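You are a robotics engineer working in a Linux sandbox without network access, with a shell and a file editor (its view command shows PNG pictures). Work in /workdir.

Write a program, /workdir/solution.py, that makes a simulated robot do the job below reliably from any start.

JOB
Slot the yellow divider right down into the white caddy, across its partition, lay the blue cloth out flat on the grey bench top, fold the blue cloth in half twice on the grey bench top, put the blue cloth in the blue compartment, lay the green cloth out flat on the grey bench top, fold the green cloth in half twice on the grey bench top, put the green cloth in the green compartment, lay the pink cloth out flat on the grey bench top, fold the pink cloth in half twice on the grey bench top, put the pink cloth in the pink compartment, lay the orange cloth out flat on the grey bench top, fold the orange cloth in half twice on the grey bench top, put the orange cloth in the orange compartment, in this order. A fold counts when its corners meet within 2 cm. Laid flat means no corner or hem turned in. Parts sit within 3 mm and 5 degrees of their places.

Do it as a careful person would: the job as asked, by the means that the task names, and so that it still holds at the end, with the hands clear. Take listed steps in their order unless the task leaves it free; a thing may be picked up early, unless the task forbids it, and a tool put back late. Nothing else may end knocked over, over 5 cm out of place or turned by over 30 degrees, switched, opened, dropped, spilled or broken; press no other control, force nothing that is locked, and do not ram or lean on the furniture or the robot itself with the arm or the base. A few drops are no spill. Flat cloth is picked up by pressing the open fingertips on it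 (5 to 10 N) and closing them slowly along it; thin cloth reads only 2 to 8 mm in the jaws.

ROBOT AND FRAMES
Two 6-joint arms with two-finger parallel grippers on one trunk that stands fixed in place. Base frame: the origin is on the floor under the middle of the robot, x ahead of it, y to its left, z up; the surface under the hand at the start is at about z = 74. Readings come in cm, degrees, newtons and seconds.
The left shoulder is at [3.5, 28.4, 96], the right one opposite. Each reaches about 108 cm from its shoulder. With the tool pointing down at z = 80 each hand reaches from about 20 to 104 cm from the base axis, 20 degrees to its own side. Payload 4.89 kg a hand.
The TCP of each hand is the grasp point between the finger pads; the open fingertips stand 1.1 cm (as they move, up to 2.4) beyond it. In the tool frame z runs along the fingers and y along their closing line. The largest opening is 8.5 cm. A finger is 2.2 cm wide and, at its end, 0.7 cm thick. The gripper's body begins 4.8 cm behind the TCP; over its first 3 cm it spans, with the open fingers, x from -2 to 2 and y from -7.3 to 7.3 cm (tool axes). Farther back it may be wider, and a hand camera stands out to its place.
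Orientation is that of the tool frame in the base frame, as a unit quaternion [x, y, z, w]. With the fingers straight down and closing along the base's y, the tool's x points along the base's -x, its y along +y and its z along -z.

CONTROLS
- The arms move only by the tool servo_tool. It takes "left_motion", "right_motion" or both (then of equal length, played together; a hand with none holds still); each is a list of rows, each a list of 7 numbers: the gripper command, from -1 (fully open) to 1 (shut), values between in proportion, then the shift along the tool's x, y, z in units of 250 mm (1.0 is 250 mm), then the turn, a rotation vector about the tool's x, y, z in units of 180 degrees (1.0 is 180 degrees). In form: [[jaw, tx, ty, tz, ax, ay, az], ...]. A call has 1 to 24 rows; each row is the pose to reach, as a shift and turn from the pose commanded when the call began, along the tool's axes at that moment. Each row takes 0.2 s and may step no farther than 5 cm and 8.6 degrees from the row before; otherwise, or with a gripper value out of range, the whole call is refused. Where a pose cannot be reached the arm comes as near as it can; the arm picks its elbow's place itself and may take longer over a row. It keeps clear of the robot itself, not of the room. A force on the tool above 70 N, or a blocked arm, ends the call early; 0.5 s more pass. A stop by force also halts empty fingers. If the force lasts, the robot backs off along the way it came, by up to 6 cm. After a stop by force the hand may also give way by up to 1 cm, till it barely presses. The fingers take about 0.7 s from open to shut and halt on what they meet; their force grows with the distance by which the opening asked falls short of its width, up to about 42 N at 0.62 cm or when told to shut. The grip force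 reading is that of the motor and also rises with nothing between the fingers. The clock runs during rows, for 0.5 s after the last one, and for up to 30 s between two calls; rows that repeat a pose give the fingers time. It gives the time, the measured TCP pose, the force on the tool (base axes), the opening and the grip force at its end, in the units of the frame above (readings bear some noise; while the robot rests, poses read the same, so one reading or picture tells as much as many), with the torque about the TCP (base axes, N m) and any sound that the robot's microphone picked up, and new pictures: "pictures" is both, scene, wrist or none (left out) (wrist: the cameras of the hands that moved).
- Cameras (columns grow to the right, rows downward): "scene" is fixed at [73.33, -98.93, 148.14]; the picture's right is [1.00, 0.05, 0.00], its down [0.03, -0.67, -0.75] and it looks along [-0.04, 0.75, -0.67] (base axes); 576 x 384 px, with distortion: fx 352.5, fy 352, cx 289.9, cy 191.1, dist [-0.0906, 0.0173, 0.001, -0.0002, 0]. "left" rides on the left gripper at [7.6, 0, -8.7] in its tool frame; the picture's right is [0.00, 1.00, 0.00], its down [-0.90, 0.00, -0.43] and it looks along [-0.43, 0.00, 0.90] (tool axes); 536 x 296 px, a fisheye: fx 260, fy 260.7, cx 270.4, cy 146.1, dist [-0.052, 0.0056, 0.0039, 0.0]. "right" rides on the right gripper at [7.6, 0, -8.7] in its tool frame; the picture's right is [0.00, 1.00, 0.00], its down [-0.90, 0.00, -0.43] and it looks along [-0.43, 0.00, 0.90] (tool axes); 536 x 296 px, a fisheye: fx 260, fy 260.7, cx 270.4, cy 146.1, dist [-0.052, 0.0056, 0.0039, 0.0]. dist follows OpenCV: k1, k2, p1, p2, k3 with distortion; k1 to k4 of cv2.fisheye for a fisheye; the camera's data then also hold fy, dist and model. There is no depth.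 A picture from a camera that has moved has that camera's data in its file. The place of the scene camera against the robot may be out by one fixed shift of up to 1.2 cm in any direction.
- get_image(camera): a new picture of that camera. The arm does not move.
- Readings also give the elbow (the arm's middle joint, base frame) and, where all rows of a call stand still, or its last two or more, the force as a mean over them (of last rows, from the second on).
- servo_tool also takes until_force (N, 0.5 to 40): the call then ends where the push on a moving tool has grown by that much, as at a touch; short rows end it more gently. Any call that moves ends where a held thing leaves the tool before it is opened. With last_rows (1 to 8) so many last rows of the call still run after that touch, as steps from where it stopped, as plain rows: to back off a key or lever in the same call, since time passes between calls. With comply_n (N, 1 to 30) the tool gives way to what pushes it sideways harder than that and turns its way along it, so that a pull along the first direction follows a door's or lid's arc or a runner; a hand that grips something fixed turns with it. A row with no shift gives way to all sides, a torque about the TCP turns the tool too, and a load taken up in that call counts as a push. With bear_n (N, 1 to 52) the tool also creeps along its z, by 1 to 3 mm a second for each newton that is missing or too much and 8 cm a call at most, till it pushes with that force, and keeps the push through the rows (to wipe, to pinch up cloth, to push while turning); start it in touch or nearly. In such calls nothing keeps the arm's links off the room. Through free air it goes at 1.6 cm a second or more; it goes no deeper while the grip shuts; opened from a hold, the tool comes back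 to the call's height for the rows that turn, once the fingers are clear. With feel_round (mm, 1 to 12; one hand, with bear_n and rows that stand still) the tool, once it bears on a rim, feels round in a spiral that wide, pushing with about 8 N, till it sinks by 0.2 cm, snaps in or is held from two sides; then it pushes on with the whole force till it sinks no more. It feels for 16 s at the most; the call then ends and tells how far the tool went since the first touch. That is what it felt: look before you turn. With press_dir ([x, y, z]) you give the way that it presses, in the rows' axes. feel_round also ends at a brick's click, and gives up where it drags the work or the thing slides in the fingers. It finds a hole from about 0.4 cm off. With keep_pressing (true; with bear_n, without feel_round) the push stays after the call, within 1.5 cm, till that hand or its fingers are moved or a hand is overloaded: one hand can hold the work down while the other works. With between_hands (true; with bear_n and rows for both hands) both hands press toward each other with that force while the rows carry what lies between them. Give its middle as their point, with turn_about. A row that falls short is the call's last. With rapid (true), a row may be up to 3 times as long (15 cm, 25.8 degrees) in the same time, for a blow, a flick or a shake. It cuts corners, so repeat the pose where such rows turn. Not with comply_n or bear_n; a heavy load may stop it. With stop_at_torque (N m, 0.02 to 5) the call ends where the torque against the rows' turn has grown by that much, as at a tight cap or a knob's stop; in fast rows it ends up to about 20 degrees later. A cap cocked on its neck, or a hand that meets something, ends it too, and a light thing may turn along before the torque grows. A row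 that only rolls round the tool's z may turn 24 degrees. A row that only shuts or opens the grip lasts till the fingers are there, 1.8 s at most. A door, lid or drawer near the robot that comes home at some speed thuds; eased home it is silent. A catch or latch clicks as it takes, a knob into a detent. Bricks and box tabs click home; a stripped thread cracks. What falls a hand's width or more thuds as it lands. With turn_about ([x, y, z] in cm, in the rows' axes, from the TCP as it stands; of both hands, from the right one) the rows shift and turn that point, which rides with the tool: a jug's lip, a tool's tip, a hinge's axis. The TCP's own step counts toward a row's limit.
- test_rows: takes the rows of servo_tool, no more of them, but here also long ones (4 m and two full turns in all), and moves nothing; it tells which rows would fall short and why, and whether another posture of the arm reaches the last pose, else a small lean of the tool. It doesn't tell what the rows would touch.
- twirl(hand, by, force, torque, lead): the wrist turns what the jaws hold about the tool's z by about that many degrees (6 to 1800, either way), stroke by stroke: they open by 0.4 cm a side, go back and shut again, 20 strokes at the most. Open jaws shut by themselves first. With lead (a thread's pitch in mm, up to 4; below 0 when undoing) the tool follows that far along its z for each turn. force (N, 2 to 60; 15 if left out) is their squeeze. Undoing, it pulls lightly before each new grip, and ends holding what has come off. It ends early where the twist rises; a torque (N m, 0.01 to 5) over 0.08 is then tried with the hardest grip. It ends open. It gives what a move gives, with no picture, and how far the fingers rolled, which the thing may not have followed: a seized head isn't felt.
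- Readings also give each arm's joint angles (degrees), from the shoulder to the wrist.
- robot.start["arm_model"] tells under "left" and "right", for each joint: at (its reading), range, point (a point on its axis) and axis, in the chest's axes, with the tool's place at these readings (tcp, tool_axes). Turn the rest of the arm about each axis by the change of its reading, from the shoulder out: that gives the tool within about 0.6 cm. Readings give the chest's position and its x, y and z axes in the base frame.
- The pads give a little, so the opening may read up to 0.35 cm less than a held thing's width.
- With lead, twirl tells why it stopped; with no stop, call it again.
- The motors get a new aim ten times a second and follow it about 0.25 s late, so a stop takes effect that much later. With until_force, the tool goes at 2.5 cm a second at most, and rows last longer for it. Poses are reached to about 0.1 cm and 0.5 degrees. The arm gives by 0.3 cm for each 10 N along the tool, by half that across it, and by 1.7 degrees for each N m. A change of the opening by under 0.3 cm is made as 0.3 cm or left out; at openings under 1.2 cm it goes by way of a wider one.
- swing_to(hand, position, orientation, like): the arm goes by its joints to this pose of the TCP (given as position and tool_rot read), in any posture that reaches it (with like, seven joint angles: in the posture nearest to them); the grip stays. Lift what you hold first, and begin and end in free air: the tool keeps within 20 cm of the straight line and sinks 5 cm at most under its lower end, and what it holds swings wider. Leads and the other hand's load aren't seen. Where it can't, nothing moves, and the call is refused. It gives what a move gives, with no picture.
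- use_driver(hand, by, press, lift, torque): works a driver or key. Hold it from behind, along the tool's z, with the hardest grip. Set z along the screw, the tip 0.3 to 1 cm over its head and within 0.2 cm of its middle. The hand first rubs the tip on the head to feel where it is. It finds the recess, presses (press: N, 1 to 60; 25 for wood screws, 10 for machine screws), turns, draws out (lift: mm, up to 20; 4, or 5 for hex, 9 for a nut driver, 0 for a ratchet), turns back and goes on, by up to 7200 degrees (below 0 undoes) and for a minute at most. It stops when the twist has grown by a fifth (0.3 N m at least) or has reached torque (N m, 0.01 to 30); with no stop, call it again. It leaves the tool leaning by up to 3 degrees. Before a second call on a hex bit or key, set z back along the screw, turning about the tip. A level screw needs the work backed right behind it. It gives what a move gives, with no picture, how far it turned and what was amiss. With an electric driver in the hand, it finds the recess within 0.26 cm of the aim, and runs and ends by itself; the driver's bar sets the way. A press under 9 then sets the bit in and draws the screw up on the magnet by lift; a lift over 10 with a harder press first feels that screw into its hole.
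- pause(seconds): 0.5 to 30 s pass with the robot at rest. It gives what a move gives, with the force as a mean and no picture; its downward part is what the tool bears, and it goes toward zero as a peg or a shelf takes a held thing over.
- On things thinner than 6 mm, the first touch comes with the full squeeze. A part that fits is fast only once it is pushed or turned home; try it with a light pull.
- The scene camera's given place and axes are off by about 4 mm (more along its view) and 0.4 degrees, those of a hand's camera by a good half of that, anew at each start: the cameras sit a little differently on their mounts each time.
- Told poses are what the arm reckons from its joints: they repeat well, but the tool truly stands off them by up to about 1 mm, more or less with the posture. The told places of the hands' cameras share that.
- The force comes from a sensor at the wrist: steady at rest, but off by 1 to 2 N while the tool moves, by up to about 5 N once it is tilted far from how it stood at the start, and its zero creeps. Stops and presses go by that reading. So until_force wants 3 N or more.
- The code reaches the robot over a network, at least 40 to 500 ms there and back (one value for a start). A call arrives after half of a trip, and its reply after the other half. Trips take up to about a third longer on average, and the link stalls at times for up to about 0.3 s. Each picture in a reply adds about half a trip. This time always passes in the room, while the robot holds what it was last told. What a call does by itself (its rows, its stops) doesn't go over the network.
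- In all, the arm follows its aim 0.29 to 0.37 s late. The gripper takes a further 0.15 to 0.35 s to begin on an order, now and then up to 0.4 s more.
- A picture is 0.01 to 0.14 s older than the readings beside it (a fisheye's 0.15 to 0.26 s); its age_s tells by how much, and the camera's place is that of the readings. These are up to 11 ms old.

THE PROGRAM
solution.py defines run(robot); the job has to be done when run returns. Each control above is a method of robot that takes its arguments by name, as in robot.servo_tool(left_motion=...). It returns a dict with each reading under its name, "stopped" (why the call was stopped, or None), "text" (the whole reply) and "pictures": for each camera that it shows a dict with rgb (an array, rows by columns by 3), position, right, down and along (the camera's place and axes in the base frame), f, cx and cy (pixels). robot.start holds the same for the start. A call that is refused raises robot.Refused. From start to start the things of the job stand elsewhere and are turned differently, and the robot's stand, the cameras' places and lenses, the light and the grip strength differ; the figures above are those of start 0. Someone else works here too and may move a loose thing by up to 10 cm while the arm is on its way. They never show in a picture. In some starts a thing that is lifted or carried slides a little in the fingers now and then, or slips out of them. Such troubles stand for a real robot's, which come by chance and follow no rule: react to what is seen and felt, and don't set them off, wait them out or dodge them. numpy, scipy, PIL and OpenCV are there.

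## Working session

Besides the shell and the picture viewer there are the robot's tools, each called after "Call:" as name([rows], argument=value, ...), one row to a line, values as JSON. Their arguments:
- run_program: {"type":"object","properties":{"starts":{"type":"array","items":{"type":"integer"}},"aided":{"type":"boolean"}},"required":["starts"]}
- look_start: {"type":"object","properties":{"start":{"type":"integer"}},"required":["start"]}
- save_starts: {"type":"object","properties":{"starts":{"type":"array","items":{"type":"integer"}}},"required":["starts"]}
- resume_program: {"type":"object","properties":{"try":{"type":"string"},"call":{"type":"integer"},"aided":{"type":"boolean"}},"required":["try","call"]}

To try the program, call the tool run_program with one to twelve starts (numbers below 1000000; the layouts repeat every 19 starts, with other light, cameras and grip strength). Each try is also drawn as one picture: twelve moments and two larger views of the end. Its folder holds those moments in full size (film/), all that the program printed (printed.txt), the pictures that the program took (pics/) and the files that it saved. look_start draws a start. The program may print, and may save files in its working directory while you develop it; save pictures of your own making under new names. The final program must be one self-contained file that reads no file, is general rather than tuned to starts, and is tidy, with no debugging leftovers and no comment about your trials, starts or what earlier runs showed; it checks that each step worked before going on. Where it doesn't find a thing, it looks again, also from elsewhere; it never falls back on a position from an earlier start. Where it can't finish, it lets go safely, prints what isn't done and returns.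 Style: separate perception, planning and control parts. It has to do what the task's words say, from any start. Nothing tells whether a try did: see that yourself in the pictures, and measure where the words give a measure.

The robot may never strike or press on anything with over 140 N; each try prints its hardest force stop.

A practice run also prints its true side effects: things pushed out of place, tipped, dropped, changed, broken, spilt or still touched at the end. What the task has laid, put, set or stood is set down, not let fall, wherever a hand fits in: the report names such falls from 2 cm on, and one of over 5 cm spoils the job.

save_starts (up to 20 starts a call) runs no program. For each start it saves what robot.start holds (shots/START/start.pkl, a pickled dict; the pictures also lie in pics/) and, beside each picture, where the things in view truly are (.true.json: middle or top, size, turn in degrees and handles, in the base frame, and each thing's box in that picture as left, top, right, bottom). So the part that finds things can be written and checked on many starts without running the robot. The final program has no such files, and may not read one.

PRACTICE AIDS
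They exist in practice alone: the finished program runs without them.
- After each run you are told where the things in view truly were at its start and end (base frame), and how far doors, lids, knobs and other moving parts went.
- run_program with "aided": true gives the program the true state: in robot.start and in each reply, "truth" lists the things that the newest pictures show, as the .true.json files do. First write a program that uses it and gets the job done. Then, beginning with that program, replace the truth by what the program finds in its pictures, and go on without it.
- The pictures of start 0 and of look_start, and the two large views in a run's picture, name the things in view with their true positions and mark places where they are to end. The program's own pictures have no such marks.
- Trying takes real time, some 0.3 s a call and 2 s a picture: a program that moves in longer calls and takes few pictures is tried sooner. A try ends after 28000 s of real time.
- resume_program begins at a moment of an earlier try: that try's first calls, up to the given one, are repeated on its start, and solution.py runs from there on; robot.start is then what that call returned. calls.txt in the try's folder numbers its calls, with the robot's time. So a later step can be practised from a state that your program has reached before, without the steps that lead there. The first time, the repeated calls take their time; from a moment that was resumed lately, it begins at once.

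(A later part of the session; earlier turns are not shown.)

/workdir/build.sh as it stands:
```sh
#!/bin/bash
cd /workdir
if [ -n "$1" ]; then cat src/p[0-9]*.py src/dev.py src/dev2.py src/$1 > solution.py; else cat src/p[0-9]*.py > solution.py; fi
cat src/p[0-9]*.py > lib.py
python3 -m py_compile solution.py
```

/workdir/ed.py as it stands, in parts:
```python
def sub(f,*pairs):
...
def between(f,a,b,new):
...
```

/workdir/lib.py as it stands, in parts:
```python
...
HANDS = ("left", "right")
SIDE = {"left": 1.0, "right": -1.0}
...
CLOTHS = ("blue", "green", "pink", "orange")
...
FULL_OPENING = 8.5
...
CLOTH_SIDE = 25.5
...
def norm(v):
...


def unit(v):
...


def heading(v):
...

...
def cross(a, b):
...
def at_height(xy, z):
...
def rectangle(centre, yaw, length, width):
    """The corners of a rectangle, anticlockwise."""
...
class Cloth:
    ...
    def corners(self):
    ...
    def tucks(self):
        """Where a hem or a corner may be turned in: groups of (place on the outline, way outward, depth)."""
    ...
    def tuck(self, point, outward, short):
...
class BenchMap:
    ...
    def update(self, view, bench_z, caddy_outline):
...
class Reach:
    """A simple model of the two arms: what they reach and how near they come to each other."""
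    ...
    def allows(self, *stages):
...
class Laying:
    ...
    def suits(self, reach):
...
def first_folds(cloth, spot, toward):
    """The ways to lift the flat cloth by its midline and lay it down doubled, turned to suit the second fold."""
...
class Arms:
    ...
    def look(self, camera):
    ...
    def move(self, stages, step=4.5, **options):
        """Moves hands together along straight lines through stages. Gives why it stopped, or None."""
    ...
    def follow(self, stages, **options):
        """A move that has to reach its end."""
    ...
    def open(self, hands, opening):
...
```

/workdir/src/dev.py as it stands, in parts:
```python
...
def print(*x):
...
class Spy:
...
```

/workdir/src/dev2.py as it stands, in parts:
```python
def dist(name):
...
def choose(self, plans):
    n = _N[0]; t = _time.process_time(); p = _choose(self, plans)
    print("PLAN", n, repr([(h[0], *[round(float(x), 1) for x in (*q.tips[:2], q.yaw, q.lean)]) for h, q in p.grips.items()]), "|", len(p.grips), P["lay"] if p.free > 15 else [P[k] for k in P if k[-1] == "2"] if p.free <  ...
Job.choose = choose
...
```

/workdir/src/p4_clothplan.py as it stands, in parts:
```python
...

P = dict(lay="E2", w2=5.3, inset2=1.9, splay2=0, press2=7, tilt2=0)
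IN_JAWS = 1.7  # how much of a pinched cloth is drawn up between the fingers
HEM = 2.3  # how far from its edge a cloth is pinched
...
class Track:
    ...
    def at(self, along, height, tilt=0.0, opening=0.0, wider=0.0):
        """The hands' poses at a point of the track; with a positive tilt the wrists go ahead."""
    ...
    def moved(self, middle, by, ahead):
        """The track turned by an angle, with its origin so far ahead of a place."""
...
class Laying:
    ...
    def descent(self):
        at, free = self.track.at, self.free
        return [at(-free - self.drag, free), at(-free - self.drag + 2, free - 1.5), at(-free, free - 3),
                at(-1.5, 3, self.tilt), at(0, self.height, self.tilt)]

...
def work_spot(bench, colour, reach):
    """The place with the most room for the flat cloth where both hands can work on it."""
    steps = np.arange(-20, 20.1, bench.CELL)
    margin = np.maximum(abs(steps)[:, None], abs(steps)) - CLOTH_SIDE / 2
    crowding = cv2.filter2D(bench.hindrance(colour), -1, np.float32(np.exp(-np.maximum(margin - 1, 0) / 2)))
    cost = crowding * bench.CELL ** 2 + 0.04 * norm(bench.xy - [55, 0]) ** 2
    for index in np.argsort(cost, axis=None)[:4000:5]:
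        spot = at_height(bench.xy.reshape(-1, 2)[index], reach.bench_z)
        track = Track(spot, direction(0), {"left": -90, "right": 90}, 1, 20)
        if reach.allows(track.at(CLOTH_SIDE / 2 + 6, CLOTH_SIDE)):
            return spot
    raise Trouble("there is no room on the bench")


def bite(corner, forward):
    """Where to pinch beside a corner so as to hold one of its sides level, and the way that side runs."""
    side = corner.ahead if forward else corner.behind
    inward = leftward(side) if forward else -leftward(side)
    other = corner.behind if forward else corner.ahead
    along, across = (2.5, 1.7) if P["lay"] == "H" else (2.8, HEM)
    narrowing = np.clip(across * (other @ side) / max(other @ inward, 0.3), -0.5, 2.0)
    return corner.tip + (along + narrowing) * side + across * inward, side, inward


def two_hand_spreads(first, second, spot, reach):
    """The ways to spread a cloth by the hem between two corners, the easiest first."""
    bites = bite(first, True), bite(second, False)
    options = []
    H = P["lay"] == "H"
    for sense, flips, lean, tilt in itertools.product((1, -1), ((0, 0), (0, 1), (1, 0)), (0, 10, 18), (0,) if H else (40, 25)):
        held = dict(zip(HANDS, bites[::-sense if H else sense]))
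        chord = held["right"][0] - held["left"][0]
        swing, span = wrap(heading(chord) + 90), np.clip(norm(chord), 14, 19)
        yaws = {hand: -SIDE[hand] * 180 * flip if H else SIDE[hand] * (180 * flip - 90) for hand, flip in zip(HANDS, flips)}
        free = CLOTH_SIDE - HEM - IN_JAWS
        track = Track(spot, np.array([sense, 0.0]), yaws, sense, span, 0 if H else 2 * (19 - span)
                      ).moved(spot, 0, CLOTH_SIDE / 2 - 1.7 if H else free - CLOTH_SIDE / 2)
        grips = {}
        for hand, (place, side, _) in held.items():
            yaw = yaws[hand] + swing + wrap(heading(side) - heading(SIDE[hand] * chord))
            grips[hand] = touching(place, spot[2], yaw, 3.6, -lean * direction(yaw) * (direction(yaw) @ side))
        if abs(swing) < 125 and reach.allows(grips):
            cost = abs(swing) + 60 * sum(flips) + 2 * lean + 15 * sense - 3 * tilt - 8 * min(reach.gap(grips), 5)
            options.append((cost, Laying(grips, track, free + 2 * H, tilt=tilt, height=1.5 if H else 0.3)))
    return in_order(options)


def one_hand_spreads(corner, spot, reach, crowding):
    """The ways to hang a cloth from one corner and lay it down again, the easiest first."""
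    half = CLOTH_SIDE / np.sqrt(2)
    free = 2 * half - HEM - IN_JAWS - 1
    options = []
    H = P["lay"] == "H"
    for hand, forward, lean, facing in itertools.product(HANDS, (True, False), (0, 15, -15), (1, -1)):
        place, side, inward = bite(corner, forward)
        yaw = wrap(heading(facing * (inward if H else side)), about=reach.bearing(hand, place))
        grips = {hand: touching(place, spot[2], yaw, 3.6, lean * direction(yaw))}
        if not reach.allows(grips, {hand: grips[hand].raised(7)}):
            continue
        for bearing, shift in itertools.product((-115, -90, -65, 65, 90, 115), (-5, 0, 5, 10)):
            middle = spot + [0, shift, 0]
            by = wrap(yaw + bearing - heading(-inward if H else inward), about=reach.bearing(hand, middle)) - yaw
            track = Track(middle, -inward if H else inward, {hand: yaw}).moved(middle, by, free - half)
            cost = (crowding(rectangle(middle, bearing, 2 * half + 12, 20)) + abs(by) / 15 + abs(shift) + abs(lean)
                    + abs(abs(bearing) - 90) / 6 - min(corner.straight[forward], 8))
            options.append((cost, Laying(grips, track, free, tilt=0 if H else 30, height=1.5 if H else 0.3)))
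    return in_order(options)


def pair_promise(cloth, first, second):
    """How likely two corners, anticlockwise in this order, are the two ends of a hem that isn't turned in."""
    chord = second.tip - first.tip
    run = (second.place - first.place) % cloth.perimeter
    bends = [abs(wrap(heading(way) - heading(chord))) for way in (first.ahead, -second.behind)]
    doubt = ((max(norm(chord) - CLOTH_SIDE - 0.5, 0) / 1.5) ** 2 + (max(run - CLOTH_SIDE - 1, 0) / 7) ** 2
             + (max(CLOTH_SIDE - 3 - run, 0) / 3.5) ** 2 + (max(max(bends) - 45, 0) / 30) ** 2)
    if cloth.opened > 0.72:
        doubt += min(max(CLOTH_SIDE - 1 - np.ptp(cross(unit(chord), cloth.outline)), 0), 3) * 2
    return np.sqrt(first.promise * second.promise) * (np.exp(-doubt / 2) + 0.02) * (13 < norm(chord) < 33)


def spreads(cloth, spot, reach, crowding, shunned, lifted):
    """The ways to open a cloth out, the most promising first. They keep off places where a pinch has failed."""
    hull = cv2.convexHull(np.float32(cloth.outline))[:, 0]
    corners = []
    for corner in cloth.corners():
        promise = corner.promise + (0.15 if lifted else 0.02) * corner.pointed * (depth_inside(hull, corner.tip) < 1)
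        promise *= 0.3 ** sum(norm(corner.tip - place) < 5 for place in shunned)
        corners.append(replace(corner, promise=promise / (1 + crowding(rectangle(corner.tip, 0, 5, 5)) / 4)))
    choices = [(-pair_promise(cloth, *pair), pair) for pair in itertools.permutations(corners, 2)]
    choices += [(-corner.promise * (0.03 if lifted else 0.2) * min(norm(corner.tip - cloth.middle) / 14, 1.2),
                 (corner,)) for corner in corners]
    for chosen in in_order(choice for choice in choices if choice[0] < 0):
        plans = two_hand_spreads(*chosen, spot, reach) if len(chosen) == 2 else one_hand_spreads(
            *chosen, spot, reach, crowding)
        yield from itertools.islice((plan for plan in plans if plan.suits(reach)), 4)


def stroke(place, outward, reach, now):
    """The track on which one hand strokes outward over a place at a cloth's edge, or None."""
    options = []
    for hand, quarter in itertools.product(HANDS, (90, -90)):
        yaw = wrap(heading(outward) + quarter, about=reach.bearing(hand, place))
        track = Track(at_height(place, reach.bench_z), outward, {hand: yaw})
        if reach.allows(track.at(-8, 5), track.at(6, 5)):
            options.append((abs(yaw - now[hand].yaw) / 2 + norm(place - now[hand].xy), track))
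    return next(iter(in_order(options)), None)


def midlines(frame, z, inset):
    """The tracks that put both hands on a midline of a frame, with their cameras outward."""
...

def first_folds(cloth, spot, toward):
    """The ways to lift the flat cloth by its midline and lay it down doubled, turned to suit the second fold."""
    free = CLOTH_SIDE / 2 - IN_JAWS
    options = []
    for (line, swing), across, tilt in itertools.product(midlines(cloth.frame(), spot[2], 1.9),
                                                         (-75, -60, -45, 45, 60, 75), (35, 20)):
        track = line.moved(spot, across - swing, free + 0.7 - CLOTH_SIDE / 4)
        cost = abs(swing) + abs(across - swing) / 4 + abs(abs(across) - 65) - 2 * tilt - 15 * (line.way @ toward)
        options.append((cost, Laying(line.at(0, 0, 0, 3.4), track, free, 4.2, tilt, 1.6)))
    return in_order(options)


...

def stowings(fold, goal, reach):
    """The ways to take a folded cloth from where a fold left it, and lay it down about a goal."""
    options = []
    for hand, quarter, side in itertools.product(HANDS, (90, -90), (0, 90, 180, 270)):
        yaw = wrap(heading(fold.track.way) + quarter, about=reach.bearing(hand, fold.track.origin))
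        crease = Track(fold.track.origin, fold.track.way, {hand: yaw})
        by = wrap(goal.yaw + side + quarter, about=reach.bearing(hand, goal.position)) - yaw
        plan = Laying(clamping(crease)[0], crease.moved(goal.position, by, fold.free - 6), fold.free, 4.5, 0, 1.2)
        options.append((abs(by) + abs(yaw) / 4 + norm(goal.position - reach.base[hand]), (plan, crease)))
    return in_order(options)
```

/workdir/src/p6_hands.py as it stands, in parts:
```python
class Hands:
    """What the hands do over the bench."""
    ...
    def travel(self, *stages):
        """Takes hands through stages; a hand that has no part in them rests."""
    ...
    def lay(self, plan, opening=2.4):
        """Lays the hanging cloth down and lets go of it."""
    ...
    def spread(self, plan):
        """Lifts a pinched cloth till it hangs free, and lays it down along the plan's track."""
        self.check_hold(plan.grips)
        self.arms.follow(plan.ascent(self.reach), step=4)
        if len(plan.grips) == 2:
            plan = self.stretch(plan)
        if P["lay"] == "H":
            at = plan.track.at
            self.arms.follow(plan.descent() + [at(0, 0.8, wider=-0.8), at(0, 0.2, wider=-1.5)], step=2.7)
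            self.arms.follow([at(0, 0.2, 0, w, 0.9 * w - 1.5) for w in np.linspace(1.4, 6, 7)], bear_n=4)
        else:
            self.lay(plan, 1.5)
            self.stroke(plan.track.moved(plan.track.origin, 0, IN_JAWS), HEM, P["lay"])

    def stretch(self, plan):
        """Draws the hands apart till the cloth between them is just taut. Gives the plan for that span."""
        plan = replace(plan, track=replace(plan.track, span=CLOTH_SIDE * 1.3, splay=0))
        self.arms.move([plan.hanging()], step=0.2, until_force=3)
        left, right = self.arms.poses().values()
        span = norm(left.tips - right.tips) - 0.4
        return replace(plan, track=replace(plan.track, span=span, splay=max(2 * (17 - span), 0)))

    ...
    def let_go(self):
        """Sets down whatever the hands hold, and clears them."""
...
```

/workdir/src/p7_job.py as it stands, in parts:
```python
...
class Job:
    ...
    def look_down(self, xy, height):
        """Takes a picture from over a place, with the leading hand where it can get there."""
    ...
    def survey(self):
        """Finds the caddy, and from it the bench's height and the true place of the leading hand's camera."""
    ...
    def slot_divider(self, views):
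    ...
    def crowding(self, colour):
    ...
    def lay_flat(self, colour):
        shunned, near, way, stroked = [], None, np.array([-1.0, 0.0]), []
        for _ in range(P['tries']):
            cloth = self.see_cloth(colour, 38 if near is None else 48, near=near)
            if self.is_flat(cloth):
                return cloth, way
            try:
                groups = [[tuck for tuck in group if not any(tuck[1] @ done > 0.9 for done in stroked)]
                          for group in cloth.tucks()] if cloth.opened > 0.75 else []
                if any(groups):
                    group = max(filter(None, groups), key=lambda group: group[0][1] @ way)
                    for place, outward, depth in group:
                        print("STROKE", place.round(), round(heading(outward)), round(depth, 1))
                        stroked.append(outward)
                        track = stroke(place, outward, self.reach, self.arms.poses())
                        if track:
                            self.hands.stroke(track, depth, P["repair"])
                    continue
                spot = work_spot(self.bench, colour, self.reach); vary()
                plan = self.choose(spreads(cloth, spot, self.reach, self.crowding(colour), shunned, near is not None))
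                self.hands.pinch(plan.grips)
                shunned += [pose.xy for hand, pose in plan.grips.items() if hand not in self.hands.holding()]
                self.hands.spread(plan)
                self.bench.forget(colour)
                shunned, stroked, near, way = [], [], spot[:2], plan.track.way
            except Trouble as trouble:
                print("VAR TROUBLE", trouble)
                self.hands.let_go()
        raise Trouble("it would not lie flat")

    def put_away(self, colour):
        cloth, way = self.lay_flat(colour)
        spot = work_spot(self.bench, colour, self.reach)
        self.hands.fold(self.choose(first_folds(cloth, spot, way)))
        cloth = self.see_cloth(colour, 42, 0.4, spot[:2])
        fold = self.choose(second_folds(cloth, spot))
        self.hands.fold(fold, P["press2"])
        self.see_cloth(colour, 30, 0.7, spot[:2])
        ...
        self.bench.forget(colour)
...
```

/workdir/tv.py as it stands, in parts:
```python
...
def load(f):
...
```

```bash
cd /workdir && cat ed.py && python3 - <<'E'
from ed import *
sub('src/p4_clothplan.py',
('P = dict(lay="E2", w2=5.3, inset2=1.9, splay2=0, press2=7, tilt2=0)','P = dict(drag1=4.2, w2=5.3, inset2=1.9, splay2=0, press2=7, tilt2=0, tries=6)'),
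('''    along, across = (2.5, 1.7) if P["lay"] == "H" else (2.8, HEM)
    narrowing = np.clip(across * (other @ side) / max(other @ inward, 0.3), -0.5, 2.0)
    return corner.tip + (along + narrowing) * side + across * inward, side, inward''','''    narrowing = np.clip(HEM * (other @ side) / max(other @ inward, 0.3), -0.5, 2.0)
    return corner.tip + (2.8 + narrowing) * side + HEM * inward, side, inward'''),
('''    H = P["lay"] == "H"
    for sense, flips, lean, tilt in itertools.product((1, -1), ((0, 0), (0, 1), (1, 0)), (0, 10, 18), (0,) if H else (40, 25)):
        held = dict(zip(HANDS, bites[::-sense if H else sense]))''','''    for sense, flips, lean, tilt in itertools.product((1, -1), ((0, 0), (0, 1), (1, 0)), (0, 10, 18), (40, 25)):
        held = dict(zip(HANDS, bites[::sense]))'''),
('''-SIDE[hand] * 180 * flip if H else SIDE''','SIDE'),
('''0 if H else 2 * (19 - span)
                      ).moved(spot, 0, CLOTH_SIDE / 2 - 1.7 if H else free - CLOTH_SIDE / 2)''','2 * (19 - span)).moved(spot, 0, free - CLOTH_SIDE / 2)'),
('free + 2 * H, tilt=tilt, height=1.5 if H else 0.3','free, tilt=tilt'),
('''    H = P["lay"] == "H"
''',''),
('(inward if H else side)','side'),('heading(-inward if H else inward)','heading(inward)'),('-inward if H else inward','inward'),
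('tilt=0 if H else 30, height=1.5 if H else 0.3','tilt=30'),
('- 15 * (line.way @ toward)','+ 40 * (line.way @ toward)'),
('free, 4.2, tilt, 1.6','free, P["drag1"], tilt, 1.6'),
('at(-free - self.drag + 2, free - 1.5)','at(-free - self.drag / 2, free - 1.5)'),
)
between('src/p6_hands.py','        if P["lay"] == "H":','    def stretch','''        self.lay(plan, 1.5)
        self.stroke(plan.track.moved(plan.track.origin, 0, IN_JAWS), HEM)

''')
between('src/p6_hands.py','    def stroke(','    def stow','''    def stroke(self, track, depth):
        """Turns out a hem that lies folded back from the track's origin: one finger holds, the other pushes."""
        start = -depth - 3.2
        self.travel(track.at(start, 1.2, 0, 1.5), track.at(start, 0.7, -3.5, 1.5), track.at(start, 0.2, -3.5, 1.5))
        self.arms.follow([track.at(start + 0.6 * (opening - 1.5), 0.2, -3.5, opening)
                          for opening in (1.5, *np.linspace(1.5, FULL_OPENING, 10), FULL_OPENING)], bear_n=5)

''')
sub('src/p7_job.py',
('''                groups = [[tuck for tuck in group if not any(tuck[1] @ done > 0.9 for done in stroked)]
                          for group in cloth.tucks()] if cloth.opened > 0.75 else []''',
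'''                groups = [[tuck for tuck in group if not stroked and tuck[1] @ way > 0.5]
                          for group in cloth.tucks() if all(tuck[2] < 3.5 for tuck in group)] if cloth.opened > 0.85 else []'''),
('self.hands.stroke(track, depth, P["repair"])','self.hands.stroke(track, depth)'))
sub('src/dev2.py',('''P["lay"] if p.free > 15 else [P[k] for k in P if k[-1] == "2"] if p.free < 10.5 else "", f"way{heading(p.track.way):.0f} tilt{p.tilt} splay{p.track.splay:.0f} tests{_N[0] - n} {_time.process_time() - t:.1f}s")''','''f"way{heading(p.track.way):.0f} t{p.tilt} s{p.track.splay:.0f} d{p.drag}", f"tests{_N[0] - n}" * (_N[0] > n + 1))'''))
E
cat >> src/dev2.py <<'E'
_fold = Hands.fold
def fold(self, plan, *a):
    _fold(self, plan, *a)
    if P.get("peek"):
        track = replace(plan.track, span=max(plan.track.span, 14), splay=0)
        for tilt in (35, 25, 15):
            stage = track.at(7, 3.0, tilt, 2.4)
            if self.reach.allows(stage):
                self.arms.move([stage]); [self.arms.look(h) for h in HANDS]; break
Hands.fold = fold
E
cat > src/e12.py <<'E'
def run(robot):
    robot = Spy(robot); job = Job(robot); r = np.random.default_rng(int(robot.start["pictures"]["scene"]["rgb"].sum()))
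    P.update(tries=5, peek=True)
    job.slot_divider(job.survey())
    job.look_down((60, 0), 50)
    for colour in CLOTHS:
        P.update(drag1=[4.2, 8][r.integers(2)], splay2=[0, 16][r.integers(2)])
        try:
            job.put_away(colour); print("SEE", _N[0], colour, 1.0, "| DONE | T", dist(colour))
        except Trouble as t:
            print("VAR TROUBLE", t); job.hands.let_go()
        except Exception: print("VAR", _tb.format_exc()[-300:]); return
E
sed -n '/def route/,/def travel/p;/def spread/,/def stow/p' src/p6_hands.py; ./build.sh e12.py && for s in 0 3 7; do python3 mock.py $s; grep -v '^  #' /tmp/mock/log.txt | cut -c1-150 | tail -12; done
```

```text
def sub(f,*pairs):
    s=open(f).read()
    for a,b in pairs:
        assert a in s,(f,a); s=s.replace(a,b)
    open(f,'w').write(s)
def between(f,a,b,new):
    s=open(f).read(); i=s.index(a); j=s.index(b,i) if b else len(s); open(f,'w').write(s[:i]+new+s[j:])
    def route(self, stages):
        """The way for both hands to the first of some stages, and on through the others."""
        now = self.arms.poses()
        return self.reach.route(now, stages[0]) + [self.reach.with_rests(stage, now) for stage in stages[1:]]

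    def travel(self, *stages):
    def spread(self, plan):
        """Lifts a pinched cloth till it hangs free, and lays it down along the plan's track."""
        self.check_hold(plan.grips)
        self.arms.follow(plan.ascent(self.reach), step=4)
        if len(plan.grips) == 2:
            plan = self.stretch(plan)
        self.lay(plan, 1.5)
        self.stroke(plan.track.moved(plan.track.origin, 0, IN_JAWS), HEM)

    def stretch(self, plan):
        """Draws the hands apart till the cloth between them is just taut. Gives the plan for that span."""
        plan = replace(plan, track=replace(plan.track, span=CLOTH_SIDE * 1.3, splay=0))
        self.arms.move([plan.hanging()], step=0.2, until_force=3)
        left, right = self.arms.poses().values()
        span = norm(left.tips - right.tips) - 0.4
        return replace(plan, track=replace(plan.track, span=span, splay=max(2 * (17 - span), 0)))

    def stroke(self, track, depth):
        """Turns out a hem that lies folded back from the track's origin: one finger holds, the other pushes."""
        start = -depth - 3.2
        self.travel(track.at(start, 1.2, 0, 1.5), track.at(start, 0.7, -3.5, 1.5), track.at(start, 0.2, -3.5, 1.5))
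        self.arms.follow([track.at(start + 0.6 * (opening - 1.5), 0.2, -3.5, opening)
                          for opening in (1.5, *np.linspace(1.5, FULL_OPENING, 10), FULL_OPENING)], bear_n=5)

    def stow(self, plan, crease):
clock 395.4
VAR TROUBLE it would not lie flat
SEE 164 orange 0.15 | t372 0.32
VAR TROUBLE there is no room on the bench
SEE 168 orange 0.15 | t376 0.32
VAR TROUBLE there is no room on the bench
SEE 172 orange 0.15 | t381 0.32
VAR TROUBLE there is no room on the bench
SEE 176 orange 0.15 | t386 0.32
VAR TROUBLE there is no room on the bench
SEE 180 orange 0.15 | t390 0.32
VAR TROUBLE there is no room on the bench
VAR TROUBLE it would not lie flat
clock 535.8
SEE 193 orange 0.15 | t425 0.32
PLAN 193 [('l', 68.1, -4.4, 10.0, 0.0), ('r', 76.3, -17.0, 100.2, 0.0)] | 2 way180 t40 s8 d4.0 
W [0.4, 0.4]
SPAN 24.5
SEE 207 orange 0.15 | t464 [25.3 25.3 25.2 25.3] 0.2 | T ?
PLAN 207 [('l', 55.1, 12.2, -90.0, 0.0), ('r', 55.1, -9.2, 90.0, 0.0)] | 2 way-60 t35 s0 d8 
W [0.4, 0.4]
SEE 220 orange 0.4 | t488 [25.2 12.6 25.2 12.6] 0.2 | T ?
PLAN 220 [('l', 52.8, 5.3, -60.0, 16.0), ('r', 57.2, -2.3, 120.0, 16.0)] | 2 way-180 t0 s16 d6 
W [0.4, 0.4]
SEE 233 orange 0.7 | t511 [12.4 12.5 12.4 12.5] 0.2 | T ?
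SEE 243 orange 1.0 | DONE | T ?
clock 678.3
SPAN 26.3
SEE 255 orange 0.15 | t597 [25.3 22.7 25.3 22.7] 0.2 | T ?
STROKE [54.  9.] -180 2.7
STROKE [ 54. -10.] -180 2.7
SEE 261 orange 0.15 | t613 [25.2 25.3 25.3 25.3] 0.2 | T ?
PLAN 261 [('l', 65.1, 10.2, -90.0, 0.0), ('r', 65.1, -11.2, 90.0, 0.0)] | 2 way120 t35 s0 d4.2 
W [0.4, 0.4]
SEE 274 orange 0.4 | t635 [25.1 12.6 25.1 12.6] 0.2 | T ?
PLAN 274 [('l', 62.8, 3.3, -60.0, 16.0), ('r', 67.2, -4.3, 120.0, 16.0)] | 2 way-180 t0 s16 d6 
W [0.4, 0.4]
SEE 287 orange 0.7 | t659 [12.4 12.5 12.4 12.5] 0.2 | T ?
SEE 296 orange 1.0 | DONE | T ?
```

```bash
cd /workdir && python3 mock.py 0; grep -v '^  #' /tmp/mock/log.txt | cut -c1-150 | head -50; cat > t6.py <<'E'
import pickle
from lib import *
st=pickle.load(open('shots/0/start.pkl','rb')); r=Reach(st); print(r.base,r.length,r.offset,r.hand_length,r.wrist_length)
class C:
    def __init__(s,p): s.p=p
    def frame(s): return rectangle(s.p,0,25.3,25.3)
for x in (42,47,52,57,62,65,68):
  for y in (-5,5,15):
    spot=np.array([x,y,74.]); out=[]
    for p in first_folds(C(spot),spot,np.array([-1.,0])):
        if p.suits(r): out.append((round(heading(p.track.way)),p.tilt))
    print(x,y,out[:8])
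E
python3 t6.py
```

```text
clock 395.4
VAR FLOOR 74.46859611300916 74.47 [0. 0. 0.]
VAR DIV [ 64.   -20.99  77.21] 0.01 [ 64.   -42.    74.47] -0.0
VAR DIV 1.0
VAR CAD [ 63.99 -42.    74.47]
VAR SLOT [ 0. -0.  0.]
TRUE white cloth caddy [np.int64(64), np.int64(-42), 76] 0 None
SEE 30 blue 0.15 | t63 0.32
PLAN 30 [('l', 53.0, 27.1, -100.1, 0.0), ('r', 56.4, 12.5, 169.7, 0.0)] | 2 way0 t25 s8 d4.0 
W [0.4, 0.4]
SPAN 24.5
SEE 44 blue 0.15 | t102 [25.3 22.7 25.2 22.7] 0.2 | T ?
STROKE [73. -8.] 0 2.7
STROKE [73. 11.] 0 2.7
SEE 50 blue 0.15 | t121 [25.2 25.3 25.3 25.3] 0.2 | T ?
PLAN 50 [('l', 61.4, 12.2, -90.0, 0.0), ('r', 61.4, -9.2, 90.0, 0.0)] | 2 way120 t35 s0 d8 
W [0.4, 0.4]
SEE 63 blue 0.4 | t143 [25.1 12.6 25.1 12.6] 0.2 | T ?
PLAN 63 [('l', 59.3, 5.3, -60.0, 6.0), ('r', 63.7, -2.3, 120.0, 6.0)] | 2 way180 t0 s6 d6 
W [0.4, 0.4]
SEE 76 blue 0.7 | t166 [12.4 12.5 12.4 12.5] 0.2 | T ?
SEE 85 blue 1.0 | DONE | T ?
SEE 87 green 0.15 | t192 0.32
PLAN 87 [('l', 83.6, 33.3, -60.0, -18.0), ('r', 68.7, 31.4, 30.0, 18.0)] | 2 way0 t25 s8 d4.0 
W [0.4, 0.4]
SPAN 24.5
SEE 101 green 0.15 | t231 [25.2 22.7 25.2 22.7] 0.2 | T ?
STROKE [73. -8.] 0 2.7
STROKE [73. 11.] 0 2.7
SEE 107 green 0.15 | t250 [25.2 22.7 25.2 22.7] 0.2 | T ?
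PLAN 107 [('l', 70.5, -8.8, -180.0, 10.0), ('r', 53.4, -8.8, -0.0, 10.0)] | 2 way180 t40 s4 d4.0 
W [0.4, 0.4]
SPAN 26.3
SEE 121 green 0.15 | t290 [25.2 22.7 25.2 22.7] 0.2 | T ?
STROKE [51. 11.] -180 2.7
STROKE [51. -8.] -180 2.7
SEE 127 green 0.15 | t306 [25.2 22.7 25.2 22.7] 0.2 | T ?
PLAN 127 [('l', 70.6, -8.8, -180.0, 10.0), ('r', 53.5, -8.8, -0.0, 10.0)] | 2 way180 t40 s4 d4.0 
W [0.4, 0.4]
SPAN 26.3
VAR TROUBLE it would not lie flat
SEE 142 pink 0.15 | t344 0.32
VAR TROUBLE there is no room on the bench
SEE 146 pink 0.15 | t349 0.32
VAR TROUBLE there is no room on the bench
SEE 150 pink 0.15 | t354 0.32
VAR TROUBLE there is no room on the bench
SEE 154 pink 0.15 | t358 0.32
VAR TROUBLE there is no room on the bench
SEE 158 pink 0.15 | t362 0.32
VAR TROUBLE there is no room on the bench
{'left': array([ 6.  , 41.99, 95.99]), 'right': array([  6.  , -42.01,  95.99])} 81.69029826202444 13.401015999999997 24.20030700000001 9.994244000000002
42 -5 [(-60, 35), (60, 35), (-75, 35), (75, 35), (-45, 35), (45, 35), (-60, 20), (60, 20)]
42 5 [(-60, 35), (60, 35), (-75, 35), (75, 35), (-45, 35), (45, 35), (-60, 20), (60, 20)]
42 15 [(-60, 35), (-45, 35), (45, 35), (-60, 20), (60, 20), (75, 20), (-45, 20), (45, 20)]
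47 -5 [(-60, 35), (60, 35), (-75, 35), (75, 35), (-45, 35), (45, 35), (-60, 20), (60, 20)]
47 5 [(-60, 35), (60, 35), (-75, 35), (75, 35), (-45, 35), (45, 35), (-60, 20), (60, 20)]
47 15 [(-60, 35), (-45, 35), (-60, 20), (60, 20), (75, 20), (-45, 20), (45, 20), (-120, 35)]
52 -5 [(60, 35), (75, 35), (45, 35), (-60, 20), (60, 20), (-75, 20), (75, 20), (-45, 20)]
52 5 [(-60, 35), (-75, 35), (-45, 35), (-60, 20), (60, 20), (-75, 20), (75, 20), (-45, 20)]
52 15 [(-60, 35), (-45, 35), (-60, 20), (-45, 20), (45, 20), (-120, 35), (135, 35), (-135, 35)]
57 -5 [(60, 35), (75, 35), (45, 35), (-60, 20), (60, 20), (-75, 20), (75, 20), (-45, 20)]
57 5 [(-60, 35), (-75, 35), (-45, 35), (-60, 20), (60, 20), (-75, 20), (75, 20), (-45, 20)]
57 15 [(-60, 35), (-45, 35), (-60, 20), (-45, 20), (120, 35), (135, 35), (120, 20), (135, 20)]
62 -5 [(60, 20), (75, 20), (45, 20), (-120, 35), (135, 35), (-135, 35), (-120, 20), (-105, 20)]
62 5 [(-60, 20), (-75, 20), (-45, 20), (120, 35), (135, 35), (-135, 35), (120, 20), (105, 20)]
62 15 [(-60, 35), (-45, 35), (-60, 20), (-45, 20), (120, 35), (135, 35), (120, 20), (135, 20)]
65 -5 [(60, 20), (75, 20), (45, 20), (-120, 35), (-135, 35), (-120, 20), (-105, 20), (-135, 20)]
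65 5 [(-60, 20), (-75, 20), (-45, 20), (120, 35), (135, 35), (120, 20), (105, 20), (135, 20)]
65 15 [(-60, 20), (-45, 20), (120, 35), (135, 35), (120, 20), (135, 20)]
68 -5 [(-120, 35), (-135, 35), (-120, 20), (-135, 20), (-120, 35), (-135, 35), (-120, 20), (-135, 20)]
68 5 [(120, 35), (135, 35), (120, 20), (135, 20), (120, 35), (135, 35), (120, 20), (135, 20)]
68 15 [(-60, 20), (-45, 20), (120, 35), (135, 35), (120, 20), (135, 20)]
```

```bash
cd /workdir && python3 - <<'E'
from ed import *
sub('src/p4_clothplan.py',
('''    for index in np.argsort(cost, axis=None)[:4000:5]:
        spot = at_height(bench.xy.reshape(-1, 2)[index], reach.bench_z)''','''    near = norm(bench.xy - [55, 0]) < 30
    for xy in bench.xy[near][np.argsort(cost[near])[::5]]:
        spot = at_height(xy, reach.bench_z)'''),
('def pair_promise(cloth, first, second):','def pair_promise(cloth, first, second, laid):'),
('''        doubt += min(max(CLOTH_SIDE - 1 - np.ptp(cross(unit(chord), cloth.outline)), 0), 3) * 2
''','''        doubt += np.clip(CLOTH_SIDE - 1.5 - norm(chord), 0, 3) + 2 * (1 - cross(unit(chord), laid))
'''),
('def spreads(cloth, spot, reach, crowding, shunned, lifted):','def spreads(cloth, spot, reach, crowding, shunned, laid):'),
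('''    corners = []
    for corner in cloth.corners():''','''    corners, lifted = [], laid.any()
    for corner in cloth.corners():'''),
('pair_promise(cloth, *pair)','pair_promise(cloth, *pair, laid)'),
('''    for (line, swing), across, tilt in itertools.product(midlines(cloth.frame(), spot[2], 1.9),
                                                         (-75, -60, -45, 45, 60, 75), (35, 20)):
        track = line.moved(spot, across - swing, free + 0.7 - CLOTH_SIDE / 4)
        cost = abs(swing) + abs(across - swing) / 4 + abs(abs(across) - 65) - 2 * tilt + 40 * (line.way @ toward)
''','''    for (line, swing), across, tilt, shift in itertools.product(
            midlines(cloth.frame(), spot[2], 1.9), (-75, -60, -45, 45, 60, 75), (35, 20, 5), (0, -5, 5)):
        middle = spot + [0, shift, 0]
        track = line.moved(middle, across - swing, free + 0.7 - CLOTH_SIDE / 4)
        cost = (abs(swing) + abs(across - swing) / 4 + abs(abs(across) - 65) - 2 * tilt + 60 * (line.way @ toward)
                + abs(shift) + crowding(rectangle(middle[:2] - 2 * track.way, heading(track.way), 22, CLOTH_SIDE + 4)))
'''),
('def first_folds(cloth, spot, toward):','def first_folds(cloth, spot, crowding, toward):'),
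)
sub('src/p7_job.py',
('np.array([-1.0, 0.0]), []','np.zeros(2), []'),('shunned, near is not None))','shunned, way))'),
('first_folds(cloth, spot, way)','first_folds(cloth, spot, self.crowding(colour), way)'))
E
./build.sh e12.py && for s in 0 3 7 18 6; do python3 mock.py $s; grep -v '^  #' /tmp/mock/log.txt | grep -E 'PLAN|TROUBLE|VAR E|Error' | cut -d'|' -f2 | tr '\n' ';'; echo; done
```

```text
clock 574.7
 2 way0 t25 s8 d4.0 ; 2 way120 t35 s0 d8 ; 2 way180 t0 s6 d6 ; 2 way0 t25 s8 d4.0 ; 2 way0 t25 s0 d4.0 ; 2 way0 t25 s0 d4.0 ;VAR TROUBLE it would not lie flat; 2 way180 t40 s8 d4.0 ; 2 way-60 t35 s0 d8 ; 2 way180 t0 s6 d6 ; 2 way180 t40 s8 d4.0 ; 2 way60 t20 s0 d8 ; 2 way180 t0 s6 d6 ;
clock 505.5
 2 way180 t25 s8 d4.0 ; 2 way60 t35 s0 d8 ; 2 way-0 t0 s16 d6 ; 2 way0 t40 s8 d4.0 ; 2 way120 t35 s0 d4.2 ; 2 way-0 t0 s6 d6 ; 2 way180 t25 s8 d4.0 ; 2 way-60 t35 s0 d4.2 ; 2 way0 t0 s6 d6 ; 2 way180 t40 s8 d4.0 ; 2 way-60 t35 s0 d8 ; 2 way-180 t0 s16 d6 ;
clock 730.0
 2 way180 t40 s8 d4.0 ; 2 way180 t40 s0 d4.0 ; 2 way-75 t20 s0 d4.2 ; 2 way-180 t0 s6 d6 ; 1 way-90 t30 s0 d4.0 ; 2 way180 t40 s1 d4.0 ; 2 way-75 t20 s0 d4.2 ; 2 way-180 t0 s6 d6 ; 1 way-90 t30 s0 d4.0 ; 2 way180 t40 s1 d4.0 ; 2 way-75 t20 s0 d4.2 ; 2 way-180 t0 s6 d6 ; 2 way0 t25 s10 d4.0 ; 2 way0 t25 s0 d4.0 ; 2 way120 t35 s0 d4.2 ; 2 way-180 t0 s16 d6 ;
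clock 624.6
 2 way0 t25 s8 d4.0 ; 2 way-120 t35 s0 d8 ; 2 way180 t0 s16 d6 ; 2 way180 t40 s8 d4.0 ; 2 way-75 t20 s0 d8 ; 2 way-180 t0 s6 d6 ; 2 way180 t40 s8 d4.0 ; 2 way-75 t20 s0 d8 ; 2 way180 t0 s16 d6 ; 1 way90 t30 s0 d4.0 ; 2 way0 t25 s1 d4.0 ; 2 way0 t25 s0 d4.0 ; 2 way135 t35 s0 d8 ; 2 way-180 t0 s16 d6 ;
clock 566.5
 2 way180 t40 s8 d4.0 ; 2 way-75 t35 s0 d4.2 ; 2 way-180 t0 s16 d6 ; 1 way90 t30 s0 d4.0 ; 2 way180 t40 s1 d4.0 ; 2 way-60 t35 s0 d8 ; 2 way-180 t0 s16 d6 ; 2 way180 t40 s8 d4.0 ; 2 way-75 t35 s0 d4.2 ; 2 way-180 t0 s16 d6 ; 2 way180 t40 s8 d4.0 ; 2 way-75 t35 s0 d8 ; 2 way180 t0 s6 d6 ;
```

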